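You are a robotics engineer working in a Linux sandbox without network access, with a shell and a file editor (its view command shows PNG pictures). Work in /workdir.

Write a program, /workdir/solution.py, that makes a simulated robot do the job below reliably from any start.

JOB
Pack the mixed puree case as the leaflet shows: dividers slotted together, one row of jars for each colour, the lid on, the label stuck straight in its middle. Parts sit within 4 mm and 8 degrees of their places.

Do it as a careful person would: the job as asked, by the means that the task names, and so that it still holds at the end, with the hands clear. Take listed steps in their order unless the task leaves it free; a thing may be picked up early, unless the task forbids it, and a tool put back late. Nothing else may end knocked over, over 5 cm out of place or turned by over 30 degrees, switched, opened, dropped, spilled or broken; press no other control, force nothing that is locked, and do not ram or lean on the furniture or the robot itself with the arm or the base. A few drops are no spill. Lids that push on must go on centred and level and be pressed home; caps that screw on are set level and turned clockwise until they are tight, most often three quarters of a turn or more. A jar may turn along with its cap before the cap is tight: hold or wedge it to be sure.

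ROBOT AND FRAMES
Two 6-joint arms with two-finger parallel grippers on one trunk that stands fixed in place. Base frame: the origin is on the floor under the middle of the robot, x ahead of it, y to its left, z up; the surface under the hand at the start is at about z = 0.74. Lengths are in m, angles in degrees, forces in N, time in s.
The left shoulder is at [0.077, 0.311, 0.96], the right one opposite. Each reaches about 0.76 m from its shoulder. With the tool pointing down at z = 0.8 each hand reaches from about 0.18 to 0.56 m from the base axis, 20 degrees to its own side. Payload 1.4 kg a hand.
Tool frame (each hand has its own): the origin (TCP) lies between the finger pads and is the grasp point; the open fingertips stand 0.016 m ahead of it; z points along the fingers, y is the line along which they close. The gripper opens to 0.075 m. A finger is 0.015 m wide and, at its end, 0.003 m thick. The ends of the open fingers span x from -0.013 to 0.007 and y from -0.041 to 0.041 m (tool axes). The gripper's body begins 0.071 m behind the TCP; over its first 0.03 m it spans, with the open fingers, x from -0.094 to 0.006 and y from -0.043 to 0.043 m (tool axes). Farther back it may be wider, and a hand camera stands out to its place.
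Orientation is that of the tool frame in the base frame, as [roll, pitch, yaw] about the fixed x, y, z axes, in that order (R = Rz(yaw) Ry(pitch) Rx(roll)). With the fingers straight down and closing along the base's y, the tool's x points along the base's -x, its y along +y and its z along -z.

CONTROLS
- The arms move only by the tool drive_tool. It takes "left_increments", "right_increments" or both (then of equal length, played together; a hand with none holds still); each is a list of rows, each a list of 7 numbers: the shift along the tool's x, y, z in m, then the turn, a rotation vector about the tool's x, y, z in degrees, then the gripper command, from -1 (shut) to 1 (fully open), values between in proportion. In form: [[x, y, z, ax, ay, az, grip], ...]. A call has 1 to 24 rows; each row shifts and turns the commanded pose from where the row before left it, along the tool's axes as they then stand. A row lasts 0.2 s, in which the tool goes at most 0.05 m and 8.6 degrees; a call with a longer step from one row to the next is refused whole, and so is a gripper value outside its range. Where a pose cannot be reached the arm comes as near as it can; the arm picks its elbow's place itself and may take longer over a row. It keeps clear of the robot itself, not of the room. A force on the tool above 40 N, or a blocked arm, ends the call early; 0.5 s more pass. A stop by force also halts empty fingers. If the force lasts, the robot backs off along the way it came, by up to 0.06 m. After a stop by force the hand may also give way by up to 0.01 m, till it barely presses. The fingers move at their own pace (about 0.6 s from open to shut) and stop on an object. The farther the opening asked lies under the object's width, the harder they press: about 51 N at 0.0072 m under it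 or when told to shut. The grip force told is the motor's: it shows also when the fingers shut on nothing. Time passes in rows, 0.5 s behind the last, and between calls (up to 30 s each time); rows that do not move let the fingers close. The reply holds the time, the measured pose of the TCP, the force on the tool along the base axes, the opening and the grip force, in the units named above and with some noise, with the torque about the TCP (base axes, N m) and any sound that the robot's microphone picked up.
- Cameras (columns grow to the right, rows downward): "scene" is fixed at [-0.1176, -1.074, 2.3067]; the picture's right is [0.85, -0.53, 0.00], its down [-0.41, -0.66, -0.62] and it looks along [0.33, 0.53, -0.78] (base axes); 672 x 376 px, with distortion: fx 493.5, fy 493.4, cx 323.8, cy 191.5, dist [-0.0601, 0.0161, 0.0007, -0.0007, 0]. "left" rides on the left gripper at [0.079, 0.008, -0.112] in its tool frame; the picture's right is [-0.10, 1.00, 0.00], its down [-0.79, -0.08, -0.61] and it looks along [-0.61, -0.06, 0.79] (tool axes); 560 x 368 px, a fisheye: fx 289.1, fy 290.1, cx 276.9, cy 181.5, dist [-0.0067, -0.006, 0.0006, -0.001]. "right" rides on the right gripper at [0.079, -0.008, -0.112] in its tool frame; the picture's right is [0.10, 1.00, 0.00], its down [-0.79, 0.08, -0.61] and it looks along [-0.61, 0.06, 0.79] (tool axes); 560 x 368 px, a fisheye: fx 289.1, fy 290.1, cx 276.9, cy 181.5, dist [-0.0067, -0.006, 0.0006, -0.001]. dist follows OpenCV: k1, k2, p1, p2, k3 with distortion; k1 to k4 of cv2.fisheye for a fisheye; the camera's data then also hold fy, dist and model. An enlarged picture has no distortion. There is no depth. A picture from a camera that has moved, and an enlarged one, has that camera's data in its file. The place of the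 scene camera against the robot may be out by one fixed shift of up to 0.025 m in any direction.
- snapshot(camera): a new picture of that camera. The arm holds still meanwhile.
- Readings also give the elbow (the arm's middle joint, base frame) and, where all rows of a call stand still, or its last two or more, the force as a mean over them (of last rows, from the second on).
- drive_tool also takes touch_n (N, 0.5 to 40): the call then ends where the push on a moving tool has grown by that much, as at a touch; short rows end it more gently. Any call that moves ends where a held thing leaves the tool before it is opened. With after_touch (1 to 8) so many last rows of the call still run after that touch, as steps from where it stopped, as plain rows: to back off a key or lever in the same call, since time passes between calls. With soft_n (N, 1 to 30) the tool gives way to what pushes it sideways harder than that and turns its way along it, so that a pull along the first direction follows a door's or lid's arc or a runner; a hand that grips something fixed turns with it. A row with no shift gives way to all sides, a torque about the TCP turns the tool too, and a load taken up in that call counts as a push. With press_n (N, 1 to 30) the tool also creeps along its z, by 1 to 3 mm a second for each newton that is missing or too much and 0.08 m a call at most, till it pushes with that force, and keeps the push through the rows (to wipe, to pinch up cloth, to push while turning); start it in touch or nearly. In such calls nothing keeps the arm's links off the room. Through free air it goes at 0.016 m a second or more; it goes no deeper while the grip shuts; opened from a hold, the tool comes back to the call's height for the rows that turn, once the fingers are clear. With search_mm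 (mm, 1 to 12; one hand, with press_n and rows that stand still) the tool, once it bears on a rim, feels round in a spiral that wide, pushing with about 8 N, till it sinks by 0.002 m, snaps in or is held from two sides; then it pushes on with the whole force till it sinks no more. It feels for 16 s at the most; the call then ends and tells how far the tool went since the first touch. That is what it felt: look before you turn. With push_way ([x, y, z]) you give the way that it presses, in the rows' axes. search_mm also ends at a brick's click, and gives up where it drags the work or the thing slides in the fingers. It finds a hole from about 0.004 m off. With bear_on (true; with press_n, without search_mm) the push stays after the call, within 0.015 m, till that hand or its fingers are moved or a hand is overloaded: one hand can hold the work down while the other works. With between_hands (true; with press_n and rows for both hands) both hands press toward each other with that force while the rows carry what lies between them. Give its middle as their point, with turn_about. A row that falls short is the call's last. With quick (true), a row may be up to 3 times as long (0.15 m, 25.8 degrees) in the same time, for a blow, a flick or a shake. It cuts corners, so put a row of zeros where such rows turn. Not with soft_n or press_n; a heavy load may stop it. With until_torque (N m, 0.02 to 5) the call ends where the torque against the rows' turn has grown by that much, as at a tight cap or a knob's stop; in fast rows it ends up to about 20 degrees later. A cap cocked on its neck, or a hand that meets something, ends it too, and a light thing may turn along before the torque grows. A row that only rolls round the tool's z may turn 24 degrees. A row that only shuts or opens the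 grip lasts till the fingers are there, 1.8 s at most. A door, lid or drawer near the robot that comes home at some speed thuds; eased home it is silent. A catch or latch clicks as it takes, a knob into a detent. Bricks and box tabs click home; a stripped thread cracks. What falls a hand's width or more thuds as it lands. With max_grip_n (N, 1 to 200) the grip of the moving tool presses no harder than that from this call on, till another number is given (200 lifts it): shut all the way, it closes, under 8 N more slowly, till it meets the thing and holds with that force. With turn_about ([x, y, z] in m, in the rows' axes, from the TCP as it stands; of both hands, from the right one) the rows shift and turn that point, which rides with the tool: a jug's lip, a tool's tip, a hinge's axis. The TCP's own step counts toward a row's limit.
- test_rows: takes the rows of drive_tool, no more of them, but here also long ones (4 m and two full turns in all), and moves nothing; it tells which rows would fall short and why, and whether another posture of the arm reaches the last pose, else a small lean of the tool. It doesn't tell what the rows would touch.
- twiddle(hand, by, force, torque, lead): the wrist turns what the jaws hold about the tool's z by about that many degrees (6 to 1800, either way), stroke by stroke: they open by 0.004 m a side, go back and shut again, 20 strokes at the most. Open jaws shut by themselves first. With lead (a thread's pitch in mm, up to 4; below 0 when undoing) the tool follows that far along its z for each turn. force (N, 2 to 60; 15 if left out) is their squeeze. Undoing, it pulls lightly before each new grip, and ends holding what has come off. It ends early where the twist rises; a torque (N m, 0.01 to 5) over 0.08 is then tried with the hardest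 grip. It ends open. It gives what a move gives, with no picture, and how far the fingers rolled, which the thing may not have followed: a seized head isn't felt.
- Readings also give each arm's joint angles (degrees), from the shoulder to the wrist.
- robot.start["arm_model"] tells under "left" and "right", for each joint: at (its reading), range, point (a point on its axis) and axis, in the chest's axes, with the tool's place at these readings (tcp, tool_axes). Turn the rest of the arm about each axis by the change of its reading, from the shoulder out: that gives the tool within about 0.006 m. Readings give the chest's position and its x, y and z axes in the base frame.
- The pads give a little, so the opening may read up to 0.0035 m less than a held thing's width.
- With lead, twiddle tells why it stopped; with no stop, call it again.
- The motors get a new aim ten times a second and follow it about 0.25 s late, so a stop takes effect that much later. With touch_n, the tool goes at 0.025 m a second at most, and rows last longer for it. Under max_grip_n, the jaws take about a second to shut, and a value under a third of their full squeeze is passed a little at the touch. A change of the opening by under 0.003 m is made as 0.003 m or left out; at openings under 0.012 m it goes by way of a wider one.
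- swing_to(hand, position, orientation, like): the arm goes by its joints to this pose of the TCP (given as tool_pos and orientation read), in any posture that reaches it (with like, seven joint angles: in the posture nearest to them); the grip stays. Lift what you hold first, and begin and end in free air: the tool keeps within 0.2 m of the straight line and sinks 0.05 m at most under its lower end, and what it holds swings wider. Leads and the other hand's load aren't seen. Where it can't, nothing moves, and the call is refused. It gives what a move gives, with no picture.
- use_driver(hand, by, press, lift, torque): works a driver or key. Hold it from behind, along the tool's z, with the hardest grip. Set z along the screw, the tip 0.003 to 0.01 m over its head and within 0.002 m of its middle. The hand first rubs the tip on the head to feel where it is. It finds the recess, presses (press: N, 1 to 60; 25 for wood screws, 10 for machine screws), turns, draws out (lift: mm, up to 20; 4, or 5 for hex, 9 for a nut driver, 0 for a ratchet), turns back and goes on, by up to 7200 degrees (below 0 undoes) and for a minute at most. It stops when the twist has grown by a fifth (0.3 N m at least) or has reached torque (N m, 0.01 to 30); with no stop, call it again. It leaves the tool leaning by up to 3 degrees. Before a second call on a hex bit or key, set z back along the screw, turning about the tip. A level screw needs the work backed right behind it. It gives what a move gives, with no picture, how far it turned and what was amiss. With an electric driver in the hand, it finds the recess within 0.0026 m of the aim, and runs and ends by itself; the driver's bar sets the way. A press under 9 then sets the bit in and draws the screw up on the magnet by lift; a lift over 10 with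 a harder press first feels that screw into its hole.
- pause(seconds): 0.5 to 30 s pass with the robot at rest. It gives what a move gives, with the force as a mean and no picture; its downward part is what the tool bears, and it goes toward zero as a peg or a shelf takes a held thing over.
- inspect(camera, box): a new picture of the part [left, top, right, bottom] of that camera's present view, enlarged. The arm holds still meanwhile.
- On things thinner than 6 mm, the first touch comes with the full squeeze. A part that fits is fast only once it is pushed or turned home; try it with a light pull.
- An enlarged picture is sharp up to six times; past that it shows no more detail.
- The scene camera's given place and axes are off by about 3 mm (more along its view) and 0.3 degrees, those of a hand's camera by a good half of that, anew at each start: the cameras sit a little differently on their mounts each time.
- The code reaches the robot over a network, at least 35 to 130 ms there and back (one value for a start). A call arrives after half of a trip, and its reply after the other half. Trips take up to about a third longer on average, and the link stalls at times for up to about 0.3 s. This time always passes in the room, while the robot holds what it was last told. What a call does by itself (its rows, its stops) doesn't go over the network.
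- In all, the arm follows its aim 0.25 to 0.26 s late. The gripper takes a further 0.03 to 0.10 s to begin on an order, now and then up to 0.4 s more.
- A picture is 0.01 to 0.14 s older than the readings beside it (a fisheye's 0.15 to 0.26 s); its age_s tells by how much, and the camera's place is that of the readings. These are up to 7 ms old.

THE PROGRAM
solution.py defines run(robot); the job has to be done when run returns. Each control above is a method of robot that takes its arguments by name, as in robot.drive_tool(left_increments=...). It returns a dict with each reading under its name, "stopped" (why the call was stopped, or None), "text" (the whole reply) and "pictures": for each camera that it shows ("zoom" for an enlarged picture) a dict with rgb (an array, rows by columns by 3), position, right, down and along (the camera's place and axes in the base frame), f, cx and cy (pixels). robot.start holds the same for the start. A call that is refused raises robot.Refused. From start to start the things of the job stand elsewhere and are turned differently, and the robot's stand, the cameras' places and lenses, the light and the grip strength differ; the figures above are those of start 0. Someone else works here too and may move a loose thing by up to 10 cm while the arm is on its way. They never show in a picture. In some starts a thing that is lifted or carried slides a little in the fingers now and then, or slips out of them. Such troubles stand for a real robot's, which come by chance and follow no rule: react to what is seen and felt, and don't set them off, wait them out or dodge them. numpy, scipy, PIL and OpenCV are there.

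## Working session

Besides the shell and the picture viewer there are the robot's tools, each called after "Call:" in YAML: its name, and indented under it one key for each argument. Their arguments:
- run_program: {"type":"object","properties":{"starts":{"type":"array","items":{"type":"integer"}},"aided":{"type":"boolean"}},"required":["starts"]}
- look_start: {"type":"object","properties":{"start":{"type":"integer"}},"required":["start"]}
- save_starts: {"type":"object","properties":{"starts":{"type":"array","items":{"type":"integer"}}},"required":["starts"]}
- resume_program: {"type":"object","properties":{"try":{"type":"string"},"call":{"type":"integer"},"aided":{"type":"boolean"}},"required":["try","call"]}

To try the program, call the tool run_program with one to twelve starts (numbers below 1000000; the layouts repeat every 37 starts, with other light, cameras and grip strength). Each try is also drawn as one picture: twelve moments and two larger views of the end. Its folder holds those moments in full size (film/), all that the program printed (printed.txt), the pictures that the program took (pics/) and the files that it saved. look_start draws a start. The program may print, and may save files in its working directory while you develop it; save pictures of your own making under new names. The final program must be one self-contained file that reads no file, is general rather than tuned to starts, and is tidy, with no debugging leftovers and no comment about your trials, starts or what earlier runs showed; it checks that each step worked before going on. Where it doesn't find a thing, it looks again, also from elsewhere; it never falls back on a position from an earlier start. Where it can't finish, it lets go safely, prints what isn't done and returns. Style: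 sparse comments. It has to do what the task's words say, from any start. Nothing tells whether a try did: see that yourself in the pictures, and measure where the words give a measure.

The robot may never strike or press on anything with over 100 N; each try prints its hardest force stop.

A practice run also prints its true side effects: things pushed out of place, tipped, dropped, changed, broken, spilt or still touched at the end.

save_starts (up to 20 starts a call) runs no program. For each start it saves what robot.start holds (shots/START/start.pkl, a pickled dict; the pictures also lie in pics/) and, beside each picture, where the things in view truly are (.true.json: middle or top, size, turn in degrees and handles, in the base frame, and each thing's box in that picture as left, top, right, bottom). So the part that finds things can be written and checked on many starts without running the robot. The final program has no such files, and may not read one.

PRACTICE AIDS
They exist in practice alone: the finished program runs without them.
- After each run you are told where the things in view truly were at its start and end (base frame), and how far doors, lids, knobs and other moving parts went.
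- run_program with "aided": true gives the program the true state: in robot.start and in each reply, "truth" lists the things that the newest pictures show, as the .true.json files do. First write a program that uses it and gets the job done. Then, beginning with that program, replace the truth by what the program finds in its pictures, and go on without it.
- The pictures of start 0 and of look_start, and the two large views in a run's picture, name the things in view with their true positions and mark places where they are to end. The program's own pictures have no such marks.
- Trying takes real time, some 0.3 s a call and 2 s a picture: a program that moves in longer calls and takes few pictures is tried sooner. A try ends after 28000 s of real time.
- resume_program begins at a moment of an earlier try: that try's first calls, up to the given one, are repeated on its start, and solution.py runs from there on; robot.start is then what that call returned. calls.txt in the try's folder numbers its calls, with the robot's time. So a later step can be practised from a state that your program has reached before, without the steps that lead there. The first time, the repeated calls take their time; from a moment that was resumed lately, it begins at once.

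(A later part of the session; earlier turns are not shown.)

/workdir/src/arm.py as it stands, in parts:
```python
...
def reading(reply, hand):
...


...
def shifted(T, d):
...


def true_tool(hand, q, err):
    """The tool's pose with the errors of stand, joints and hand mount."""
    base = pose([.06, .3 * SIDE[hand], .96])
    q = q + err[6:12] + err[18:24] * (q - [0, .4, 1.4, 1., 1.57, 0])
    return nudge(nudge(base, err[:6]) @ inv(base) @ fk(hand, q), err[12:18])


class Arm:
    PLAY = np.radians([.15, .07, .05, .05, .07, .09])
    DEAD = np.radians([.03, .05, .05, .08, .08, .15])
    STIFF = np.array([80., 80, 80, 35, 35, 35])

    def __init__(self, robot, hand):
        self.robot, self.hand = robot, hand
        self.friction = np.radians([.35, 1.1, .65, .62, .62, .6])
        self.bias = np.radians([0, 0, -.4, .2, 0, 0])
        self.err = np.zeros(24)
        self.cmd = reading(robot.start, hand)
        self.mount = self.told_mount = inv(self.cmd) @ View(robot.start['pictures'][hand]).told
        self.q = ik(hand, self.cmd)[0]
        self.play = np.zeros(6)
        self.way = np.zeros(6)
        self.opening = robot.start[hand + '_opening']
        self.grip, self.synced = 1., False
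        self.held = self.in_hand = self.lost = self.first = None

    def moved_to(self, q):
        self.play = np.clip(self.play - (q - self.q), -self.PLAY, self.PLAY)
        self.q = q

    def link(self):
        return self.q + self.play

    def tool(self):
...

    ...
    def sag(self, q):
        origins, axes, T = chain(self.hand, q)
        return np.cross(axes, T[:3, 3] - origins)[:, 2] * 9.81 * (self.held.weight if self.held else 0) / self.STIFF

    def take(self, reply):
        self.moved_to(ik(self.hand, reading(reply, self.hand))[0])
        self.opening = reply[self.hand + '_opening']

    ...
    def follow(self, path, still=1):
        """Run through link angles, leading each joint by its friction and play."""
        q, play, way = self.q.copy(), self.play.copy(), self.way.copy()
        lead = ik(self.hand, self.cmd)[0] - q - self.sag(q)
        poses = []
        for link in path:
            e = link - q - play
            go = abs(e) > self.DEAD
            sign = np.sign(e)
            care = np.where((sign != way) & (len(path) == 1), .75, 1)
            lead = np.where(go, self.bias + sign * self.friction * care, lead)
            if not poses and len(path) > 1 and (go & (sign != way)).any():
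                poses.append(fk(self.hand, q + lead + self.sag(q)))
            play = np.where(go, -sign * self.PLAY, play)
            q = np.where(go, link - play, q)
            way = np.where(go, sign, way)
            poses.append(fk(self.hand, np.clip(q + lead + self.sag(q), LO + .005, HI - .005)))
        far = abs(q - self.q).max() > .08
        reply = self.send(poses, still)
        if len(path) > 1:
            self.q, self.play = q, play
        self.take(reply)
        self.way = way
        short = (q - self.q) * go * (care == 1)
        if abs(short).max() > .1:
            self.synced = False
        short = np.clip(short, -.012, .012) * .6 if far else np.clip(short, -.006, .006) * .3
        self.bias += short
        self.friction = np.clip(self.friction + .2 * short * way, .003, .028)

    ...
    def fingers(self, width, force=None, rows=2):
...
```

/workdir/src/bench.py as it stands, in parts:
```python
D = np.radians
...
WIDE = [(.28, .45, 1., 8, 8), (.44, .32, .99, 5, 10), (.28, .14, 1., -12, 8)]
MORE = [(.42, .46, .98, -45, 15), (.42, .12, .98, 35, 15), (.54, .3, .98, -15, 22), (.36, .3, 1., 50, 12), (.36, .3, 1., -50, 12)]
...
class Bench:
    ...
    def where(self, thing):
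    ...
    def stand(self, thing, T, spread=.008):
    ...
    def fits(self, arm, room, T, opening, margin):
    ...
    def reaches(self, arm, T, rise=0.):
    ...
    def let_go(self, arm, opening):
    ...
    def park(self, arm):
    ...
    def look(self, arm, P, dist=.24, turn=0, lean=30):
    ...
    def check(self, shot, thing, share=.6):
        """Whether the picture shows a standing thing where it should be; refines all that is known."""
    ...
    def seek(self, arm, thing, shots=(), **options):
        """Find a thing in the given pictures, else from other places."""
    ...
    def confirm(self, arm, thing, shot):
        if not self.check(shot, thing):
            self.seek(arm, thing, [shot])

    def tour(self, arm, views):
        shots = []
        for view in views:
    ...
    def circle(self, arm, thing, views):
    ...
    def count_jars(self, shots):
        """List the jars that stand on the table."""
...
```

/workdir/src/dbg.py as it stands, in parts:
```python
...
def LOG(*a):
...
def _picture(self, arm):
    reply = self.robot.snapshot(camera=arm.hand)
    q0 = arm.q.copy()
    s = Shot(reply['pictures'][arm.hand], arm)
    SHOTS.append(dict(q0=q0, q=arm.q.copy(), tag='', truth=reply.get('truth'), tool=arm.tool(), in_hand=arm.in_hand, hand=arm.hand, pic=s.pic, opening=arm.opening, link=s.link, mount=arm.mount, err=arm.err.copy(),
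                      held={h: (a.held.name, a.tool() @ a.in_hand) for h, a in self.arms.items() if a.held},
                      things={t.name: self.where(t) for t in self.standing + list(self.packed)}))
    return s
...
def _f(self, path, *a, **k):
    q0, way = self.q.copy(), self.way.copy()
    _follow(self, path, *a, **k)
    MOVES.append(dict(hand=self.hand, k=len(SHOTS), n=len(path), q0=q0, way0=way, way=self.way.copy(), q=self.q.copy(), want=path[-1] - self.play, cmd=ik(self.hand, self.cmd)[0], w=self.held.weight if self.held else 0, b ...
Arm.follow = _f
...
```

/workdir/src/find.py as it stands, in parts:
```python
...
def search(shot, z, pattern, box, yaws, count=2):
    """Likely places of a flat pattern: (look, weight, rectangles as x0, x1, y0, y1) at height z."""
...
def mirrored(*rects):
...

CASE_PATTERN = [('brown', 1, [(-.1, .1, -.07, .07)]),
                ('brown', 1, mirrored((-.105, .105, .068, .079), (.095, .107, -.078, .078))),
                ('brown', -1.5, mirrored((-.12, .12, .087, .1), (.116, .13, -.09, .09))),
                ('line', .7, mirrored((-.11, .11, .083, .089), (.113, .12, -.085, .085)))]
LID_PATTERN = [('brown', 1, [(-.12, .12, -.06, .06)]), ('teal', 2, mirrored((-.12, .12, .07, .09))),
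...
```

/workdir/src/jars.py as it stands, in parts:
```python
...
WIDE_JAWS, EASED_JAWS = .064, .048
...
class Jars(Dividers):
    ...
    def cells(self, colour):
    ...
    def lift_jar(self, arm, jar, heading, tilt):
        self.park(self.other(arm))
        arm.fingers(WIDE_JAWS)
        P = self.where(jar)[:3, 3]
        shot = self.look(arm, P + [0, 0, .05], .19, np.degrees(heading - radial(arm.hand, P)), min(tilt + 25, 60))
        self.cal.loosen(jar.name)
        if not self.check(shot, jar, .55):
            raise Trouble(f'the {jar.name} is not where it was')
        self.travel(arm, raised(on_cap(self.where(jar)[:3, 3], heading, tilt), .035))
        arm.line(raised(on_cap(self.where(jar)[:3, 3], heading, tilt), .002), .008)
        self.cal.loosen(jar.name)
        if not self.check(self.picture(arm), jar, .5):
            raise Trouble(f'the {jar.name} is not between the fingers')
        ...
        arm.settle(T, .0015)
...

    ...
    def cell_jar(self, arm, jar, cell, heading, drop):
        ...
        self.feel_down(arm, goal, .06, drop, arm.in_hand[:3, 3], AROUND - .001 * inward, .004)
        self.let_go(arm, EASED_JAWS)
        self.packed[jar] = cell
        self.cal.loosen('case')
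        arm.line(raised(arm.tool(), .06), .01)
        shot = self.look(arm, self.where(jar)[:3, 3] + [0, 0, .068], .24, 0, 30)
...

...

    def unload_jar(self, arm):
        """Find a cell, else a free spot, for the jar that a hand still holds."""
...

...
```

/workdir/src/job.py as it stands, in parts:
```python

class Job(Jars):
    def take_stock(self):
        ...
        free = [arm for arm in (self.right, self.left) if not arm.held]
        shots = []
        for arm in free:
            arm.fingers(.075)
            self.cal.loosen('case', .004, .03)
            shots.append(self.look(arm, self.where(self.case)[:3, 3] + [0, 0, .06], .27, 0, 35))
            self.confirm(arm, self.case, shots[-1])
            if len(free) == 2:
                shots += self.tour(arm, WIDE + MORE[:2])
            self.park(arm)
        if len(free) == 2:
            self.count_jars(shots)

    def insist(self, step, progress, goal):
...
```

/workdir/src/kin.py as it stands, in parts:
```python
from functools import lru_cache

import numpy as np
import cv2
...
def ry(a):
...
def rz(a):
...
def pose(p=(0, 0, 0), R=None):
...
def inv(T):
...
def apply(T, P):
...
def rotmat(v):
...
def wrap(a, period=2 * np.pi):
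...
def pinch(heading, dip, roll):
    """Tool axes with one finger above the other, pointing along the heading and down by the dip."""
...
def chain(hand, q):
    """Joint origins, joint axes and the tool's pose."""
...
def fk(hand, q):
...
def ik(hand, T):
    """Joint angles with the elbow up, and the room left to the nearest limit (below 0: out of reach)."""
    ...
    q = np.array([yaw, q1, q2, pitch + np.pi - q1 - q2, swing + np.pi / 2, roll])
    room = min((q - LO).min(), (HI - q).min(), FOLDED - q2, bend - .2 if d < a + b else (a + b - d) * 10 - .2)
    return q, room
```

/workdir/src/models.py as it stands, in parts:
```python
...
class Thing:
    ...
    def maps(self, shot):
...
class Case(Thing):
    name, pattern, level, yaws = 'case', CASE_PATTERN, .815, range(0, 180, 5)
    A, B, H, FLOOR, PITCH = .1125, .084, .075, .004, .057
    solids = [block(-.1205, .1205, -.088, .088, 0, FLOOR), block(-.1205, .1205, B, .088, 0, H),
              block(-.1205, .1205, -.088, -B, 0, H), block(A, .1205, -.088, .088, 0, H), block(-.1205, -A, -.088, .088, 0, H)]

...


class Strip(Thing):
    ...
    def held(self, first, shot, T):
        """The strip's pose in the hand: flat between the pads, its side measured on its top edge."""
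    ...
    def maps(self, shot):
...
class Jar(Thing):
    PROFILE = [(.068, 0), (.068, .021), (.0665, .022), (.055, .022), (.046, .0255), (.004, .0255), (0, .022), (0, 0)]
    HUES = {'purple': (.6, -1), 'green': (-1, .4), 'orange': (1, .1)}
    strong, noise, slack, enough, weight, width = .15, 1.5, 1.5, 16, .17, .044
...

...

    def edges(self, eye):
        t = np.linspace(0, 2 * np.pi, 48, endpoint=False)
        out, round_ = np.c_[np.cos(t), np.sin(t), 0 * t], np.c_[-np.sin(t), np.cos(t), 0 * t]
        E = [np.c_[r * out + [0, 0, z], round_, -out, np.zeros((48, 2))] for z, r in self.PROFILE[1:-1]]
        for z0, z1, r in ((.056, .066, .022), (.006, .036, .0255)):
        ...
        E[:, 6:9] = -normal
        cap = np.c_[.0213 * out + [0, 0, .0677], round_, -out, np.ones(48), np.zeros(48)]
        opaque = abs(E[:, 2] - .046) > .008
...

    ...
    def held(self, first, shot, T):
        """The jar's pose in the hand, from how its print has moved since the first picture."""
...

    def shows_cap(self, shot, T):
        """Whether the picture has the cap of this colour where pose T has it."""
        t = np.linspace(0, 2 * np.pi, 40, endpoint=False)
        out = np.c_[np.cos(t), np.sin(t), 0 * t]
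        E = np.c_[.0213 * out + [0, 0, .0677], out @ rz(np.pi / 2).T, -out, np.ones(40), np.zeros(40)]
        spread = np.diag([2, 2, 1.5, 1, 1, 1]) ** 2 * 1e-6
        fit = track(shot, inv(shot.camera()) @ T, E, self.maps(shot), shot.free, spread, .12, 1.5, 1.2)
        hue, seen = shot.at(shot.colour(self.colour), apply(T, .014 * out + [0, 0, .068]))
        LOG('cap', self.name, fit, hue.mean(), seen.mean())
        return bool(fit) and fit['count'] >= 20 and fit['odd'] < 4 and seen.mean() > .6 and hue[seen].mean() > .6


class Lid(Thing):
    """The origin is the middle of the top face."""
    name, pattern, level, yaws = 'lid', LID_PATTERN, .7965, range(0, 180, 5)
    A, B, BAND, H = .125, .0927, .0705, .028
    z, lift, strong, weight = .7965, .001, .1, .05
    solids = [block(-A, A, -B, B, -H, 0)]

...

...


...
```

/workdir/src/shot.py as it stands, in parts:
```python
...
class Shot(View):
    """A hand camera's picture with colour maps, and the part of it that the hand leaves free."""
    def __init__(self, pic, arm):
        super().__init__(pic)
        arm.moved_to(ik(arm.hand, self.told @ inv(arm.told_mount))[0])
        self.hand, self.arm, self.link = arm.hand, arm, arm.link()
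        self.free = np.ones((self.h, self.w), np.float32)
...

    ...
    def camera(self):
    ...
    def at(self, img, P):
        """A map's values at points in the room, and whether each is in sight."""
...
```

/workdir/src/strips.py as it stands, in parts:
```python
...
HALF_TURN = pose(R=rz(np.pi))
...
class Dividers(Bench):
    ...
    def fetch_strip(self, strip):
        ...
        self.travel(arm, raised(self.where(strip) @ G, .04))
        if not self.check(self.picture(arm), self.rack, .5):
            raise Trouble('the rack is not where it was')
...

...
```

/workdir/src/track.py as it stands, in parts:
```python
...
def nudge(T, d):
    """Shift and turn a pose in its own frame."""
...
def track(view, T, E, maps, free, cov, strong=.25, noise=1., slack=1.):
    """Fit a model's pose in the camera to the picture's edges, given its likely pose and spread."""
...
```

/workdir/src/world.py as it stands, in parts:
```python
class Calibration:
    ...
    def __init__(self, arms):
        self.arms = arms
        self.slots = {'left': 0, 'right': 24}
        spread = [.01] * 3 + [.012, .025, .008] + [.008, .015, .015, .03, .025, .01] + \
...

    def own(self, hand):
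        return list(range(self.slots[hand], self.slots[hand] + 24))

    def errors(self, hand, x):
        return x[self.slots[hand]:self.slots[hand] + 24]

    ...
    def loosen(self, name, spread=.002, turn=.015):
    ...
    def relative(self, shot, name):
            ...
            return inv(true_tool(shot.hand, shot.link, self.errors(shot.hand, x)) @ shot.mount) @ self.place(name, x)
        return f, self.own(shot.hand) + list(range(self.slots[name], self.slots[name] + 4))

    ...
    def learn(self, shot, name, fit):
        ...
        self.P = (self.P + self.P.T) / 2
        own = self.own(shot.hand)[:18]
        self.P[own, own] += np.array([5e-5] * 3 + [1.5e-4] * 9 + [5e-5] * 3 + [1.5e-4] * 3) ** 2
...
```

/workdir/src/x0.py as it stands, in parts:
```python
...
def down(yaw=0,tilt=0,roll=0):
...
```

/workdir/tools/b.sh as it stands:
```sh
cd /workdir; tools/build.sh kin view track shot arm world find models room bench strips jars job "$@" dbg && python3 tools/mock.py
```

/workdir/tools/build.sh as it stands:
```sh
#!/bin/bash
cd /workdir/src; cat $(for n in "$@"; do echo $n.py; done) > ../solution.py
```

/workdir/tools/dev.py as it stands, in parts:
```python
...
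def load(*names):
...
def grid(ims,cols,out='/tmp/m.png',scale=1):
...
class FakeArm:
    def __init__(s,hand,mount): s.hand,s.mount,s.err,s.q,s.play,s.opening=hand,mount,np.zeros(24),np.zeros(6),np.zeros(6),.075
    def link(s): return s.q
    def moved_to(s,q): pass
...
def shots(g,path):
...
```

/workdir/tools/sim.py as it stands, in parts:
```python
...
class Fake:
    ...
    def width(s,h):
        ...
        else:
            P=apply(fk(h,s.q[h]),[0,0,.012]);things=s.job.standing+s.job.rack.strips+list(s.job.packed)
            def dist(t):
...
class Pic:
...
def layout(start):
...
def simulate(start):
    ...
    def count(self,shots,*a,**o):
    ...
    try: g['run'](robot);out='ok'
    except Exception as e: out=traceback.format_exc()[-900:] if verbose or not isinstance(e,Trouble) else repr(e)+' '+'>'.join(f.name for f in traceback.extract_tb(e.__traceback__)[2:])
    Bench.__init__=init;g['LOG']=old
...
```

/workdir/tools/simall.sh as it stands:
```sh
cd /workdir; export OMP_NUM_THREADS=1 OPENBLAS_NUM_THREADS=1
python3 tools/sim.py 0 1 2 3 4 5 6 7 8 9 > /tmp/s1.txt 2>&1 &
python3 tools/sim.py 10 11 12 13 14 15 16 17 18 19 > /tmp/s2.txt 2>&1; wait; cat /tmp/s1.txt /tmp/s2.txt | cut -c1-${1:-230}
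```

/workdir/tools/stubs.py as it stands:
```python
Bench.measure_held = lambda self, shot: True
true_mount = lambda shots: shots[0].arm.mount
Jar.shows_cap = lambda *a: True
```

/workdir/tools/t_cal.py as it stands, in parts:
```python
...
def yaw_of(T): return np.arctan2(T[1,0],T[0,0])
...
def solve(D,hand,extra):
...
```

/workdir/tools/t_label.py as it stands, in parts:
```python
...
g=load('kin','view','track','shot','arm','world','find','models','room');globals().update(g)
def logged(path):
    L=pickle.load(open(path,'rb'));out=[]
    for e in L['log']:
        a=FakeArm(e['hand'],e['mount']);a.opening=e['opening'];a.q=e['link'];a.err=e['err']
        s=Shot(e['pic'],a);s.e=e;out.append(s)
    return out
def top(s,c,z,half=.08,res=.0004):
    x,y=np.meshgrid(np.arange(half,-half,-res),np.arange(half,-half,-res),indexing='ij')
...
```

```bash
cd /workdir && python3 - <<'E'
def sub(p,*pairs):
    s=open(p).read()
    for a,b in zip(pairs[::2],pairs[1::2]):
        assert s.count(a)==1,(p,a,s.count(a))
        s=s.replace(a,b)
    open(p,'w').write(s)
open('tools/ed.py','w').write('''def sub(p,*pairs):
    p='/workdir/'+p;s=open(p).read()
    for a,b in zip(pairs[::2],pairs[1::2]):
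        assert s.count(a)==1,(p,a,s.count(a))
        s=s.replace(a,b)
    open(p,'w').write(s)
''')
sub('src/kin.py',"bend - .2 if d < a + b else (a + b - d) * 10 - .2)","(bend - .35) / 2 + 10 * min(a + b - d, 0))")
sub('src/shot.py',"        arm.moved_to(ik(arm.hand, self.told @ inv(arm.told_mount))[0])\n","")
sub('src/arm.py',"self.mount = self.told_mount =","self.mount =",
"""    q = q + err[6:12] + err[18:24] * (q - [0, .4, 1.4, 1., 1.57, 0])
    return nudge(nudge(base, err[:6]) @ inv(base) @ fk(hand, q), err[12:18])
""",'''    return nudge(nudge(base, err[:6]) @ inv(base) @ fk(hand, q + err[6:12]), err[12:])


def torques(hand, q, load, own=1):
    """What the weights of a load and of the arm itself ask of each joint."""
    origins, axes, T = chain(hand, q)
    masses = ((origins[2], 1.1 * own, 2), (origins[3], .72 * own, 3), (origins[4], .62 * own, 4),
              (apply(T, [-.03, 0, -.09]), .7 * own, 6), (T[:3, 3], load, 6))
    return sum(9.81 * mass * np.cross(axes, P - origins)[:, 2] * (np.arange(6) < n) for P, mass, n in masses)
''',
"[.15, .07, .05, .05, .07, .09])","[.15, .08, .02, .03, .11, .09])\n    GIVE = np.radians([0, .06, .02, .35, .3, 0])",
"np.zeros(24)","np.zeros(18)",
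"""    def moved_to(self, q):
        self.play = np.clip(self.play - (q - self.q), -self.PLAY, self.PLAY)
        self.q = q

    def link(self):
        return self.q + self.play
""","""    def load(self):
        return self.held.weight if self.held else 0

    def flex(self, q):
        return -self.GIVE * torques(self.hand, q, self.load())

    def link(self):
        return self.q + self.play + self.flex(self.q)
""",
"""        origins, axes, T = chain(self.hand, q)
        return np.cross(axes, T[:3, 3] - origins)[:, 2] * 9.81 * (self.held.weight if self.held else 0) / self.STIFF
""","""        return torques(self.hand, q, self.load(), 0) / self.STIFF
""",
"""        self.moved_to(ik(self.hand, reading(reply, self.hand))[0])
""","""        q = ik(self.hand, reading(reply, self.hand))[0]
        self.q, self.play = q, np.clip(self.play - (q - self.q), -self.PLAY, self.PLAY)
""",
"""        poses = []
        for link in path:
            e = link - q - play
""","""        poses, turned = [], np.array([q, play])
        for link in path:
            link = link - self.flex(link)
            e = link - q - play
""",
"""            play = np.where(go, -sign * self.PLAY, play)
""","""            turned = np.where(go & (sign != way), [q, play], turned)
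            play = np.where(go, -sign * self.PLAY, play)
""",
"""        if len(path) > 1:
            self.q, self.play = q, play
""","""        self.q, self.play = turned
""")
sub('src/world.py',"'right': 24}","'right': 18}","[.008, .015, .015, .03, .025, .01] + \\\n            [.003] * 3 + [.005, .005, .04] + [.007] * 6","[.008, .015, .015, .045, .025, .01] + [.003] * 3 + [.005, .005, .04]",
"np.zeros(48)","np.zeros(36)","self.slots[hand] + 24))","self.slots[hand] + 18))","self.slots[hand] + 24]","self.slots[hand] + 18]","self.own(shot.hand)[:18]","self.own(shot.hand)")
sub('src/models.py',"fit['count'] >= 20","fit['count'] >= 14")
sub('src/strips.py',"self.rack, .5)","self.rack, .35)")
sub('src/jars.py',"jar, .5):","jar, .4):",
"""        self.let_go(arm, EASED_JAWS)
        self.packed[jar] = cell
""","""        self.packed[jar] = cell
        self.let_go(arm, EASED_JAWS)
""")
sub('src/bench.py',"""        if not self.check(shot, thing):
            self.seek(arm, thing, [shot])
""","""        if not self.check(shot, thing):
            self.cal.loosen(thing.name, .007, .05)
            if not self.check(shot, thing, thing.share):
                self.seek(arm, thing, [shot])
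""")
sub('src/dbg.py',"    q0 = arm.q.copy()\n","","q0=q0, ","q0=arm.q.copy(), play=arm.play.copy(), ","want=path[-1] - self.play","want=path[-1] - self.play - self.flex(self.q)")
E
sed -i "s/a.err=e\['err'\]/a.err=e['err'][:18]/" tools/t_label.py; sed -i 's/np.zeros(24)/np.zeros(18)/' tools/dev.py
cd tools; cat > t_case.py <<'E'
from t_label import *
import itertools
pats={'old':CASE_PATTERN}
def pat(inner,wall,out,line,look='tinted',olook='tinted'):
    return [(look, inner, [(-.1, .1, -.07, .07)]),(look, wall, mirrored((-.105, .105, .068, .079), (.095, .107, -.078, .078))),
                (olook, -out, mirrored((-.12, .12, .087, .1), (.116, .13, -.09, .09))),('line', line, mirrored((-.11, .11, .083, .089), (.113, .12, -.085, .085)))]
pats['t']=pat(1,1,1.5,.7);pats['t2']=pat(1,1,1.5,1.5);pats['t3']=pat(1,1,1.5,2.5);pats['tb']=pat(1,1,1.5,1.5,olook='brown')
res={k:[] for k in pats}
for r in sys.argv[1:]:
    S=logged(f'/workdir/runs/{r}/log.pkl')
    for s in S[20::4]:
        C=s.e['things']['case'];v,seen=s.at(s.blue,apply(C,[[x,y,.075] for x in np.linspace(-.11,.11,5) for y in np.linspace(-.08,.08,5)]))
        if seen.mean()<.7 or s.e['held']: continue
        n=sum('jar' in k and abs(T[2,3]-.744)<.001 for k,T in s.e['things'].items())
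        for k,p in pats.items():
            f=search(s,.815,p,(.1,.95,-.8,.7),np.radians(range(0,180,5)),3)
            ok=[np.linalg.norm(T[:2,3]-C[:2,3])<.015 and abs(wrap(np.arctan2(T[1,0],T[0,0])-np.arctan2(C[1,0],C[0,0]),np.pi))<.12 for _,T in f]
            res[k].append((n,ok[0],max([v for (v,_),o in zip(f,ok) if o],default=0),max([v for (v,_),o in zip(f,ok) if not o],default=0)))
for k,v in res.items():
    v=np.array(v,float)
    print(k,*['| n%d top%.2f true %.2f(min %.2f) false %.2f(max %.2f)'%(m.sum(),v[m,1].mean(),v[m,2].mean(),v[m,2].min(),v[m,3].mean(),v[m,3].max()) for m in (v[:,0]<3,v[:,0]>=3)])
E
export OMP_NUM_THREADS=1; (python3 t_case.py 032_start{0,2} > /tmp/a.txt 2>&1 & python3 t_case.py 032_start{16,5} >/tmp/b.txt 2>&1; wait); cat /tmp/a.txt /tmp/b.txt | cut -c1-220
```

```text
Shell command timed out.
Tool interaction exceeded 880.0 seconds.
```

```bash

```

```text
(no output)
```

```bash
cd /workdir; pkill -f t_case; grep -n "def torques" src/arm.py; cat /tmp/a.txt /tmp/b.txt | cut -c1-200; free -m | head -2; ls -la runs/032_start0/log.pkl; du -sh runs; df -h /workdir | tail -1
```

```text
31:def torques(hand, q, load, own=1):
               total        used        free      shared  buff/cache   available
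Mem:            3984         310        3755          13          85        3673
-rw-r--r-- 1 agent agent 117950767 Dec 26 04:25 runs/032_start0/log.pkl
2.2G	runs
/dev/vda        252G  3.6G   78G   5% /
```

```bash
cd /workdir/tools; python3 - <<'E'
from ed import sub
sub('tools/t_label.py',"""def logged(path):
    L=pickle.load(open(path,'rb'));out=[]
    for e in L['log']:
        a=FakeArm(e['hand'],e['mount']);a.opening=e['opening'];a.q=e['link'];a.err=e['err'][:18]
        s=Shot(e['pic'],a);s.e=e;out.append(s)
    return out
""","""class logged:
    def __init__(s,path): s.L=pickle.load(open(path if '/' in path else f'/workdir/runs/{path}/log.pkl','rb'))['log']
    def __len__(s): return len(s.L)
    def __getitem__(s,k):
        if isinstance(k,slice): return (s[i] for i in range(*k.indices(len(s.L))))
        e=s.L[k];a=FakeArm(e['hand'],e['mount']);a.opening=e['opening'];a.q=e['link'].copy();a.err=e['err'][:18]
        if len(e['err'])>18: a.q+=e['err'][18:]*(a.q-[0,.4,1.4,1.,1.57,0])
        t=Shot(e['pic'],a);t.e=e;return t
""")
sub('tools/t_case.py',"S[20::4]","S[20::5]","(.1,.95,-.8,.7)","(.2,.85,-.6,.5)")
E
export OMP_NUM_THREADS=1; (timeout 400 python3 t_case.py 032_start0 > /tmp/a.txt 2>&1 & timeout 400 python3 t_case.py 032_start16 >/tmp/b.txt 2>&1; wait); cat /tmp/a.txt /tmp/b.txt | cut -c1-220
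```

```text
old | n3 top0.67 true 0.38(min 0.00) false 0.26(max 0.33) | n8 top0.00 true 0.04(min 0.00) false 0.27(max 0.34)
t | n3 top0.67 true 0.36(min 0.00) false 0.27(max 0.33) | n8 top0.88 true 0.53(min 0.00) false 0.32(max 0.44)
t2 | n3 top0.67 true 0.31(min 0.00) false 0.17(max 0.23) | n8 top0.88 true 0.43(min 0.00) false 0.19(max 0.23)
t3 | n3 top0.67 true 0.27(min 0.00) false 0.11(max 0.13) | n8 top0.88 true 0.35(min 0.00) false 0.12(max 0.18)
tb | n3 top0.67 true 0.33(min 0.00) false 0.21(max 0.26) | n8 top0.88 true 0.44(min 0.00) false 0.25(max 0.30)
old | n1 top1.00 true 0.55(min 0.55) false 0.27(max 0.27) | n13 top0.15 true 0.13(min 0.00) false 0.27(max 0.33)
t | n1 top1.00 true 0.52(min 0.52) false 0.28(max 0.28) | n13 top0.92 true 0.51(min 0.00) false 0.29(max 0.36)
t2 | n1 top1.00 true 0.43(min 0.43) false 0.19(max 0.19) | n13 top0.92 true 0.43(min 0.00) false 0.20(max 0.24)
t3 | n1 top1.00 true 0.35(min 0.35) false 0.14(max 0.14) | n13 top0.92 true 0.37(min 0.00) false 0.15(max 0.19)
tb | n1 top1.00 true 0.45(min 0.45) false 0.24(max 0.24) | n13 top0.92 true 0.45(min 0.00) false 0.24(max 0.30)
```

```bash
cd /workdir/tools; python3 - <<'E'
from ed import sub
sub('src/find.py',"""CASE_PATTERN = [('brown', 1, [(-.1, .1, -.07, .07)]),
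                ('brown', 1, mirrored((-.105, .105, .068, .079), (.095, .107, -.078, .078))),
                ('brown', -1.5, mirrored((-.12, .12, .087, .1), (.116, .13, -.09, .09))),
                ('line', .7,""","""CASE_PATTERN = [('tinted', 1, [(-.1, .1, -.07, .07)]),
                ('tinted', 1, mirrored((-.105, .105, .068, .079), (.095, .107, -.078, .078))),
                ('tinted', -1.5, mirrored((-.12, .12, .087, .1), (.116, .13, -.09, .09))),
                ('line', 1.5,""")
sub('src/models.py',"    A, B, H, FLOOR, PITCH = .1125, .084, .075, .004, .057\n","    A, B, H, FLOOR, PITCH = .1125, .084, .075, .004, .057\n    likely = .22\n")
E
cat > mklay.py <<'E'
"layouts/N.pkl from the first pictures' beliefs in runs"
import glob,pickle,os,re,sys
os.makedirs('/workdir/layouts',exist_ok=True)
for f in sorted(glob.glob('/workdir/runs/0*_start*/log.pkl'))[::-1]:
    n=int(re.search(r'start(\d+)',f)[1])%37
    if os.path.exists(f'/workdir/layouts/{n}.pkl') or int(f.split('/')[3][:3])<14: continue
    L=pickle.load(open(f,'rb'))['log']
    for e in L:
        t=e.get('things',{})
        if sum('jar' in k for k in t)==12 and all(k in t for k in('lid','label','rack','case')):
            pickle.dump(t,open(f'/workdir/layouts/{n}.pkl','wb'));print(n,f.split('/')[3],*[(k,(t[k][:2,3]*1e3).round().astype(int).tolist()) for k in('case','rack','lid','label')]);break
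E
timeout 300 python3 mklay.py; timeout 100 python3 - <<'E'
from t_label import *
from PIL import Image
S=logged('032_start2');ims=[]
im=np.array(Image.open('/workdir/shots/5/pics/000_scene.png'))[...,:3];ims.append(cv2.resize(im[40:290,120:500],(560,368),interpolation=cv2.INTER_CUBIC))
ims.append(S[43].raw); S=logged('032_start0'); ims.append(S[76].raw if 0 else S[3].raw)
S=logged('031_start0'); ims.append(S[76].raw)
grid(ims,2)
E
```

```text
5 032_start5 ('case', [498, -74]) ('rack', [405, -316]) ('lid', [589, -413]) ('label', [676, 318])
2 032_start2 ('case', [470, -25]) ('rack', [406, -353]) ('lid', [642, -336]) ('label', [708, 329])
16 032_start16 ('case', [499, -131]) ('rack', [399, -393]) ('lid', [628, -464]) ('label', [672, 229])
0 032_start0 ('case', [488, -68]) ('rack', [394, -313]) ('lid', [616, -416]) ('label', [687, 311])
1 029_start1 ('case', [505, -60]) ('rack', [312, -398]) ('lid', [557, -398]) ('label', [531, 287])
```

View /tmp/m.png

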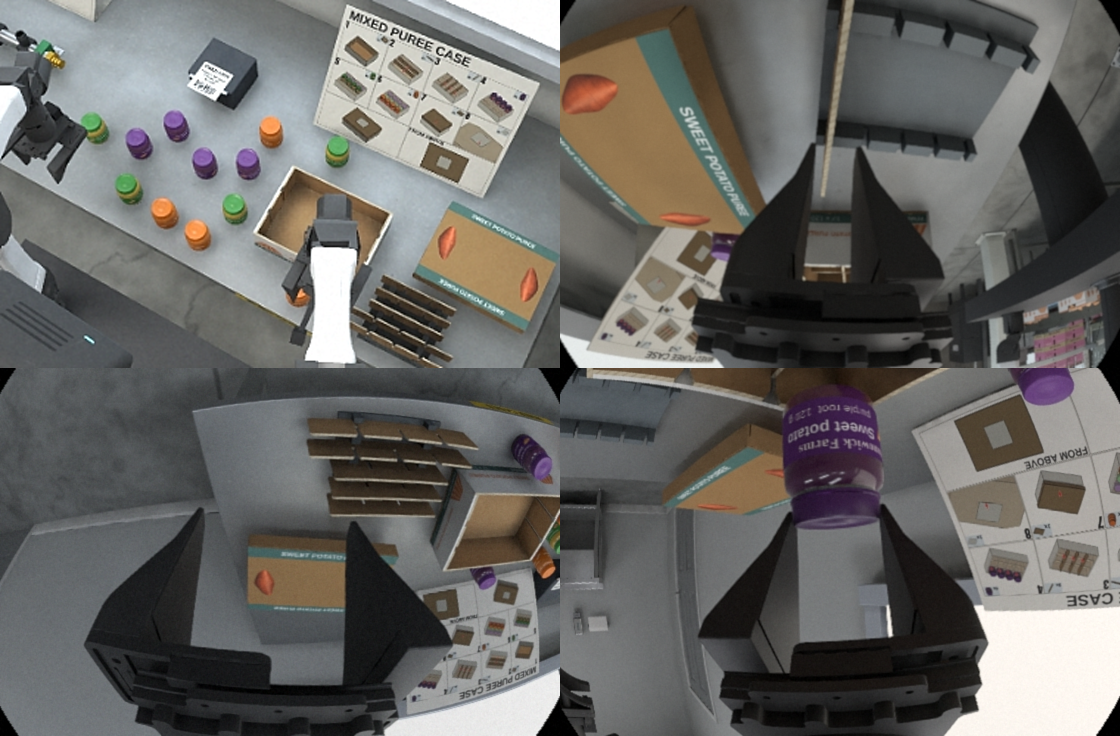

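```bash
cd /workdir/tools; python3 - <<'E'
from ed import sub
sub('src/models.py','''    def shows_cap(self, shot, T):
        """Whether the picture has the cap of this colour where pose T has it."""
        t = np.linspace(0, 2 * np.pi, 40, endpoint=False)
        out = np.c_[np.cos(t), np.sin(t), 0 * t]
        E = np.c_[.0213 * out + [0, 0, .0677], out @ rz(np.pi / 2).T, -out, np.ones(40), np.zeros(40)]
        spread = np.diag([2, 2, 1.5, 1, 1, 1]) ** 2 * 1e-6
        fit = track(shot, inv(shot.camera()) @ T, E, self.maps(shot), shot.free, spread, .12, 1.5, 1.2)
        hue, seen = shot.at(shot.colour(self.colour), apply(T, .014 * out + [0, 0, .068]))
        LOG('cap', self.name, fit, hue.mean(), seen.mean())
        return bool(fit) and fit['count'] >= 14 and fit['odd'] < 4 and seen.mean() > .6 and hue[seen].mean() > .6
''','''    def shows_cap(self, shot, T):
        """Whether the picture has the cap of this colour where pose T has it; None if that's hidden."""
        out = self.ROUND
        hue, seen = shot.at(shot.colour(self.colour), apply(T, .012 * out + [0, 0, .068]))
        if seen.mean() < .6:
            return None
        E = np.c_[.0213 * out + [0, 0, .0677], out @ rz(np.pi / 2).T, -out, np.ones(48), np.zeros(48)]
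        spread = np.diag([2, 2, 1.5, 1, 1, 1]) ** 2 * 1e-6
        fit = track(shot, inv(shot.camera()) @ T, E, self.maps(shot), shot.free, spread, .12, 1.5, 1.2)
        LOG('cap', self.name, fit, hue.mean(), seen.mean())
        return bool(fit) and fit['count'] >= 13 and fit['odd'] < 4 and hue[seen].mean() > .7
''',"""        t = np.linspace(0, 2 * np.pi, 48, endpoint=False)
        out, round_ = np.c_[np.cos(t), np.sin(t), 0 * t], np.c_[-np.sin(t), np.cos(t), 0 * t]
""","""        out, round_ = self.ROUND, self.ROUND @ rz(np.pi / 2).T
""","    HUES = {","    ROUND = np.array([rz(t)[:, 0] for t in np.linspace(0, 2 * np.pi, 48, endpoint=False)])\n    HUES = {")
sub('src/jars.py','''    def unload_jar(self, arm):''','''    def count_cells(self, shots):
        """Bring the list of packed jars in line with the caps that are seen in the cells."""
        for colour in Jar.HUES:
            jars = [jar for jar in self.jars if jar.colour == colour and jar not in (self.left.held, self.right.held)]
            known = [self.packed.pop(jar) for jar in jars if jar in self.packed]
            jars.sort(key=lambda jar: jar in self.standing)
            for cell in self.cells(colour):
                seen = {jars[0].shows_cap(shot, self.where(self.case) @ cell) for shot in shots} if jars else {False}
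                if True in seen or (False not in seen and any(np.allclose(cell, T) for T in known)):
                    self.packed[jars.pop(0)] = cell
        self.standing = [thing for thing in self.standing if thing not in self.packed]

    def unload_jar(self, arm):''')
sub('src/job.py','''        shots = []
        for arm in free:
            arm.fingers(.075)
            self.cal.loosen('case', .004, .03)
            shots.append(self.look(arm, self.where(self.case)[:3, 3] + [0, 0, .06], .27, 0, 35))
            self.confirm(arm, self.case, shots[-1])
            if len(free) == 2:
                shots += self.tour(arm, WIDE + MORE[:2])
            self.park(arm)
        if len(free) == 2:
            self.count_jars(shots)
''','''        close, wide = [], []
        for arm in free:
            arm.fingers(.075)
            self.cal.loosen('case', .004, .03)
            close += self.circle(arm, self.case, [(0, 33, .26), (20, 25, .24)])
            if len(free) == 2:
                wide += self.tour(arm, WIDE + MORE[:2])
            self.park(arm)
        if len(free) == 2:
            self.count_cells(close)
            self.count_jars(close + wide)
''')
E
cd ..; tools/b.sh x3; export OMP_NUM_THREADS=1; timeout 500 tools/simall.sh 200
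```

```text
ok
0 [488. -68.] 91 Traceback (most recent call last):
  File "/workdir/tools/sim.py", line 81, in simulate
    try: g['run'](robot);out='ok'
         ~~~~~~~~^^^^^^^
  File "solution.py", line 1629, in run
    job.work()
    ~~~~~~~~^^
  File "solution.py", line 1623, in work
    self.insist(self.pack_jar, lambda: len(self.packed), 17)
    ~~~~~~~~~~~^^^^^^^^^^^^^^^^^^^^^^^^^^^^^^^^^^^^^^^^^^^^^
  File "solution.py", line 1609, in insist
    step()
    ~~~~^^
  File "solution.py", line 1553, in pack_jar
    colour = next(jar.colour for jar in self.jars if jar not in self.packed)
StopIteration
 | calls 332 pics 79 detours 0 drops [0, 0, 0, 3] ('trouble', 'the fingers missed the cap of the purple jar 4') 9s
1 [505. -60.] 1 Trouble('the place of the short strip 3 is out of reach') work>insist>pack_strip>fetch_strip | calls 330 pics 148 detours 0 drops [] ('trouble', 'the place of the short strip 3 is out 
2 [470. -25.] 86 ok | calls 587 pics 109 detours 0 drops [0, 0, 0, 0, 0, 0, 0, 0, 0, 0, 6, 12] 33s
3 [563. -67.] -2 Trouble('the place of the short strip 2 is out of reach') work>insist>pack_strip>fetch_strip | calls 294 pics 142 detours 0 drops [] ('trouble', 'the place of the short strip 2 is out
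4 [414. -52.] 97 ok | calls 591 pics 109 detours 0 drops [0, 0, 0, 0, 0, 0, 0, 0, 0, 0, 3, 6] 38s
5 [498. -74.] 91 Traceback (most recent call last):
  File "/workdir/tools/sim.py", line 81, in simulate
    try: g['run'](robot);out='ok'
         ~~~~~~~~^^^^^^^
  File "solution.py", line 1629, in run
    job.work()
    ~~~~~~~~^^
  File "solution.py", line 1623, in work
    self.insist(self.pack_jar, lambda: len(self.packed), 17)
    ~~~~~~~~~~~^^^^^^^^^^^^^^^^^^^^^^^^^^^^^^^^^^^^^^^^^^^^^
  File "solution.py", line 1609, in insist
    step()
    ~~~~^^
  File "solution.py", line 1553, in pack_jar
    colour = next(jar.colour for jar in self.jars if jar not in self.packed)
StopIteration
 | calls 456 pics 99 detours 0 drops [0, 0, 9, 3, 0, 0, 0, 6] ('trouble', 'the fingers missed the cap of the green jar 3') 19s
6 [447. -78.] -84 ok | calls 595 pics 109 detours 0 drops [0, 0, 0, 0, 0, 0, 0, 0, 0, 0, 6, 9] 35s
7 [356. -59.] -176 ok | calls 604 pics 111 detours 0 drops [0, 0, 0, 0, 0, 0, 0, 0, 0, 0, 0, 6] ('trouble', 'there is no free way for the arm') 44s
8 [393. -30.] 162 ok | calls 590 pics 109 detours 0 drops [0, 0, 0, 6, 0, 0, 0, 0, 0, 0, 6, 0] 39s
9 [450. -73.] 179 ok | calls 593 pics 109 detours 0 drops [0, 0, 0, 6, 0, 0, 0, 0, 0, 0, 3, 3] 36s
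10 [ 467. -206.] -86 Traceback (most recent call last):
  File "/workdir/tools/sim.py", line 81, in simulate
    try: g['run'](robot);out='ok'
         ~~~~~~~~^^^^^^^
  File "solution.py", line 1629, in run
    job.work()
    ~~~~~~~~^^
  File "solution.py", line 1623, in work
    self.insist(self.pack_jar, lambda: len(self.packed), 17)
    ~~~~~~~~~~~^^^^^^^^^^^^^^^^^^^^^^^^^^^^^^^^^^^^^^^^^^^^^
  File "solution.py", line 1609, in insist
    step()
    ~~~~^^
  File "solution.py", line 1553, in pack_jar
    colour = next(jar.colour for jar in self.jars if jar not in self.packed)
StopIteration
 | calls 300 pics 74 detours 0 drops [0, 0, 0] ('trouble', 'the fingers missed the cap of the purple jar 1') 9s
11 [ 537. -153.] -96 Traceback (most recent call last):
  File "/workdir/tools/sim.py", line 81, in simulate
    try: g['run'](robot);out='ok'
         ~~~~~~~~^^^^^^^
  File "solution.py", line 1629, in run
    job.work()
    ~~~~~~~~^^
  File "solution.py", line 1623, in work
    self.insist(self.pack_jar, lambda: len(self.packed), 17)
    ~~~~~~~~~~~^^^^^^^^^^^^^^^^^^^^^^^^^^^^^^^^^^^^^^^^^^^^^
  File "solution.py", line 1609, in insist
    step()
    ~~~~^^
  File "solution.py", line 1553, in pack_jar
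    colour = next(jar.colour for jar in self.jars if jar not in self.packed)
StopIteration
 | calls 453 pics 99 detours 0 drops [0, 0, 0, 15, 0, 0, 0, 0] ('trouble', 'the fingers missed the cap of the green jar 1') 15s
12 [456. -92.] -95 ok | calls 595 pics 109 detours 0 drops [0, 0, 0, 0, 0, 0, 0, 0, 0, 0, 6, 9] 35s
13 [ 584. -188.] -97 Trouble('the place of the long strip 2 is out of reach') work>insist>pack_strip>fetch_strip | calls 238 pics 130 detours 0 drops [] ('trouble', 'the place of the long strip 2 is o
14 [401. -51.] -88 ok | calls 592 pics 109 detours 0 drops [0, 0, 0, 0, 0, 0, 0, 0, 0, 0, 3, 9] 40s
15 [ 547. -121.] -93 Trouble('the place of the long strip 2 is out of reach') work>insist>pack_strip>fetch_strip | calls 224 pics 130 detours 0 drops [] ('trouble', 'the place of the long strip 2 is o
16 [ 499. -131.] 94 Traceback (most recent call last):
  File "/workdir/tools/sim.py", line 81, in simulate
    try: g['run'](robot);out='ok'
         ~~~~~~~~^^^^^^^
  File "solution.py", line 1629, in run
    job.work()
    ~~~~~~~~^^
  File "solution.py", line 1623, in work
    self.insist(self.pack_jar, lambda: len(self.packed), 17)
    ~~~~~~~~~~~^^^^^^^^^^^^^^^^^^^^^^^^^^^^^^^^^^^^^^^^^^^^^
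  File "solution.py", line 1609, in insist
    step()
    ~~~~^^
  File "solution.py", line 1553, in pack_jar
    colour = next(jar.colour for jar in self.jars if jar not in self.packed)
StopIteration
 | calls 446 pics 97 detours 0 drops [0, 0, 0, 9, 0, 0, 0] ('trouble', 'there is no way to bring the green jar 4 to its cell') 17s
17 [ 452. -128.] -92 Traceback (most recent call last):
  File "/workdir/tools/sim.py", line 81, in simulate
    try: g['run'](robot);out='ok'
         ~~~~~~~~^^^^^^^
  File "solution.py", line 1629, in run
    job.work()
    ~~~~~~~~^^
  File "solution.py", line 1623, in work
    self.insist(self.pack_jar, lambda: len(self.packed), 17)
    ~~~~~~~~~~~^^^^^^^^^^^^^^^^^^^^^^^^^^^^^^^^^^^^^^^^^^^^^
  File "solution.py", line 1609, in insist
    step()
    ~~~~^^
  File "solution.py", line 1553, in pack_jar
    colour = next(jar.colour for jar in self.jars if jar not in self.packed)
StopIteration
 | calls 455 pics 99 detours 0 drops [0, 0, 6, 0, 0, 0, 0, 0] ('trouble', 'the fingers missed the cap of the green jar 1') 22s
18 [446. -48.] 176 ok | calls 593 pics 109 detours 0 drops [0, 0, 0, 3, 0, 0, 0, 0, 0, 0, 0, 6] 36s
19 [ 505. -121.] 177 Trouble('the place of the short strip 1 is out of reach') work>insist>pack_strip>fetch_strip | calls 258 pics 136 detours 0 drops [] ('trouble', 'the place of the short strip 1 is
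```

```bash
cd /workdir; cat > src/lid.py <<'E'


CORNERS = [np.array(c) for c in ((1, 1), (1, -1), (-1, 1), (-1, -1))]
LID_JAWS, LID_DEEP, LID_REST = .05, .022, D(7.5)
IN_GRIP = np.diag([.004, .004, .004, .09, .05, .05]) ** 2


class Closing(Jars):
    """Takes the lid by a corner, hooks the opposite corner on the case and lets it down."""

    def hinge(self, corner, turn):
        """Where the lid's skirt lies on the lower finger; x points along the fingers."""
        inward = np.arctan2(*-corner[::-1])
        return pose([*corner * [Lid.A, Lid.B], -Lid.H], rz(inward)) @ pose([.007, 0, 0], rz(turn))

    def on_corner(self, corner, turn, roll, dip=0., half=Lid.H / 2):
        tip = pose([LID_DEEP - .007, 0, half], pinch(0, 0, roll))
        return self.hinge(corner, turn) @ pose(R=ry(dip)) @ tip @ pose([.003, 0, -.016])

    def hooked(self, seat, corner, slope, height, out):
        """The lid sloping down from the held corner, the opposite one at that height over the rim and that far outside."""
        far = pose([*-corner * [Lid.A - Lid.WALL, Lid.B - Lid.WALL], -Lid.H])
        axis = corner[::-1] * [Lid.A, -Lid.B] / np.hypot(Lid.A, Lid.B)
        there = pose([*-corner * (np.add(Case.OUTER, out)), height - Lid.WALL], rotmat(slope * np.r_[axis, 0]))
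        return self.where(self.case) @ seat @ there @ inv(far)

    def lid_path(self, seat, corner, slope, in_hand):
        """The hand's poses: beside the case, over it, dipped, hooked, let down and drawn away."""
        steps = ((.025, -.05), (.012, .005), (-.016, .005), (-.016, -.002), (-.025, -.002))
        poses = [self.hooked(seat, corner, slope, *step) @ inv(in_hand) for step in steps]
        P = self.hinge(corner, 0)[:3, 3]
        for s in np.linspace(slope, LID_REST, 4)[1:]:
            poses.append(shifted(poses[4], apply(self.hooked(seat, corner, s, -.025, -.002), P) - apply(poses[4] @ in_hand, P)))
        return poses + [shifted(poses[-1], [*-.035 * poses[-1][:2, 2], .004])]

    def lid_puts(self, corner, in_hand):
        """The ways to put the held lid on: cost, seat and slope."""
        arm, room = self.right, self.room(self.right, [self.lid], True)
        for slope in D([9, 12, 15, 18, 22, 26]):
            for F in (pose(), HALF_TURN):
                seat = pose([0, 0, Case.H + Lid.WALL]) @ F
                path = self.lid_path(seat, corner, slope, in_hand)
                if all(self.reaches(arm, path[k]) and self.fits(arm, room, path[k], .036, .001) for k in (0, 1, 4, 7, 8)):
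                    yield slope / D(8) + .03 / min(arm.solve(T)[1] for T in path), seat, slope

    def plan_lid(self):
        arm, L = self.right, self.where(self.lid)
        room, plans = self.room(arm, [self.lid], True), []
        for corner, turn, roll in product(CORNERS, D(range(-40, 41, 10)), D([90, -90])):
            flat = self.on_corner(corner, turn, roll)
            for dip in D([10, 14, 18, 23, 28]):
                T = L @ self.on_corner(corner, turn, roll, dip, .019)
                before = shifted(T, [*-.035 * T[:2, 2], .004])
                if self.reaches(arm, T, .08 + .3 * dip) and self.reaches(arm, before, .05) and \
                        all(self.fits(arm, room, P, LID_JAWS, .003) for P in (T, before)):
                    puts = list(self.lid_puts(corner, inv(flat)))
                    plans += [(cost + dip / D(12) + abs(turn), corner, turn, roll, dip, slope) for cost, _, slope in puts]
                    break
        return min(plans, key=lambda plan: plan[0], default=None)
E
cd tools; python3 - <<'E'
from ed import sub
sub('src/kin.py',"from functools import lru_cache\n","from functools import lru_cache\nfrom itertools import product\n")
sub('src/models.py',"    A, B, BAND, H = .125, .0927, .0705, .028\n    z, lift, strong, weight = .7965, .001, .1, .05\n","    A, B, BAND, H, WALL = .125, .0927, .0705, .028, .003\n    z, lift, strong, weight, width = .7965, .001, .1, .05, .028\n",
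"    likely = .22\n","    OUTER, likely = (.1205, .088), .22\n")
sub('tools/sim.py',"P=apply(fk(h,s.q[h]),[0,0,.012])","P=apply(arm.tool(),[0,0,.012])","traceback.format_exc()[-900:] if verbose or not isinstance(e,Trouble) else","traceback.format_exc()[-900:] if verbose else")
E
echo "Jars.count_cells = lambda *a: None" >> stubs.py; sed -i 's/strips jars job/strips jars lid job/' b.sh; sed -i 's/class Job(Jars)/class Job(Closing)/' ../src/job.py; cd ..; tools/b.sh x3; cat > tools/t_lid.py <<'E'
from sim import *
for st in map(int,sys.argv[1:]):
    r=Fake(st);job=Job(r);r.job=job;L=layout(st);job.rack.strips=[]
    for t in (job.case,job.rack,job.lid,job.label): job.stand(t,L[t.name])
    t=time.time();p=job.plan_lid()
    print(st,(L['case'][:2,3]*1e3).round(),round(np.degrees(yaw_of(L['case']))),(L['lid'][:2,3]*1e3).round(),p and ('%.1f'%p[0],(apply(L['lid'],[*p[1]*[.125,.093],0])-L['lid'][:3,3]).round(1)[:2],np.degrees(p[2:])),'%.0fs'%(time.time()-t),flush=True)
E
cd tools; export OMP_NUM_THREADS=1;  (timeout 400 python3 t_lid.py 0 1 2 3 4 5 6 7 8 9 > /tmp/a.txt 2>&1 & timeout 400 python3 t_lid.py 10 11 12 13 14 15 16 17 18 19 >/tmp/b.txt 2>&1; wait); cat /tmp/a.txt /tmp/b.txt | cut -c1-150 | sed 's/array//g' | tail -24
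```

```text
ok
0 [488. -68.] 91 [ 616. -416.] None 0s
1 [505. -60.] 1 [ 557. -398.] None 0s
2 [470. -25.] 86 [ 642. -336.] None 0s
3 [563. -67.] -2 [ 624. -406.] None 0s
4 [414. -52.] 97 [ 634. -380.] None 0s
5 [498. -74.] 91 [ 589. -413.] None 0s
6 [447. -78.] -84 [ 609. -401.] None 0s
7 [356. -59.] -176 [ 547. -399.] None 0s
8 [393. -30.] 162 [ 580. -360.] ('3.3', ([-0.1, -0.1]), ([-40.,  90.,  14.,   9.])) 0s
9 [450. -73.] 179 [ 587. -406.] None 0s
10 [ 467. -206.] -86 [ 597. -564.] None 0s
11 [ 537. -153.] -96 [ 615. -472.] None 0s
12 [456. -92.] -95 [ 579. -450.] ('4.0', ([-0.1,  0.1]), ([ 40., -90.,  23.,   9.])) 0s
13 [ 584. -188.] -97 [ 679. -524.] None 0s
14 [401. -51.] -88 [ 524. -369.] None 0s
15 [ 547. -121.] -93 [ 703. -487.] ('3.0', ([-0.1,  0.1]), ([ 30., -90.,  14.,   9.])) 0s
16 [ 499. -131.] 94 [ 628. -464.] None 0s
17 [ 452. -128.] -92 [ 634. -465.] None 0s
18 [446. -48.] 176 [ 627. -414.] ('5.4', ([-0.1,  0.1]), ([40., 90., 28., 18.])) 0s
19 [ 505. -121.] 177 [ 571. -435.] None 0s
```

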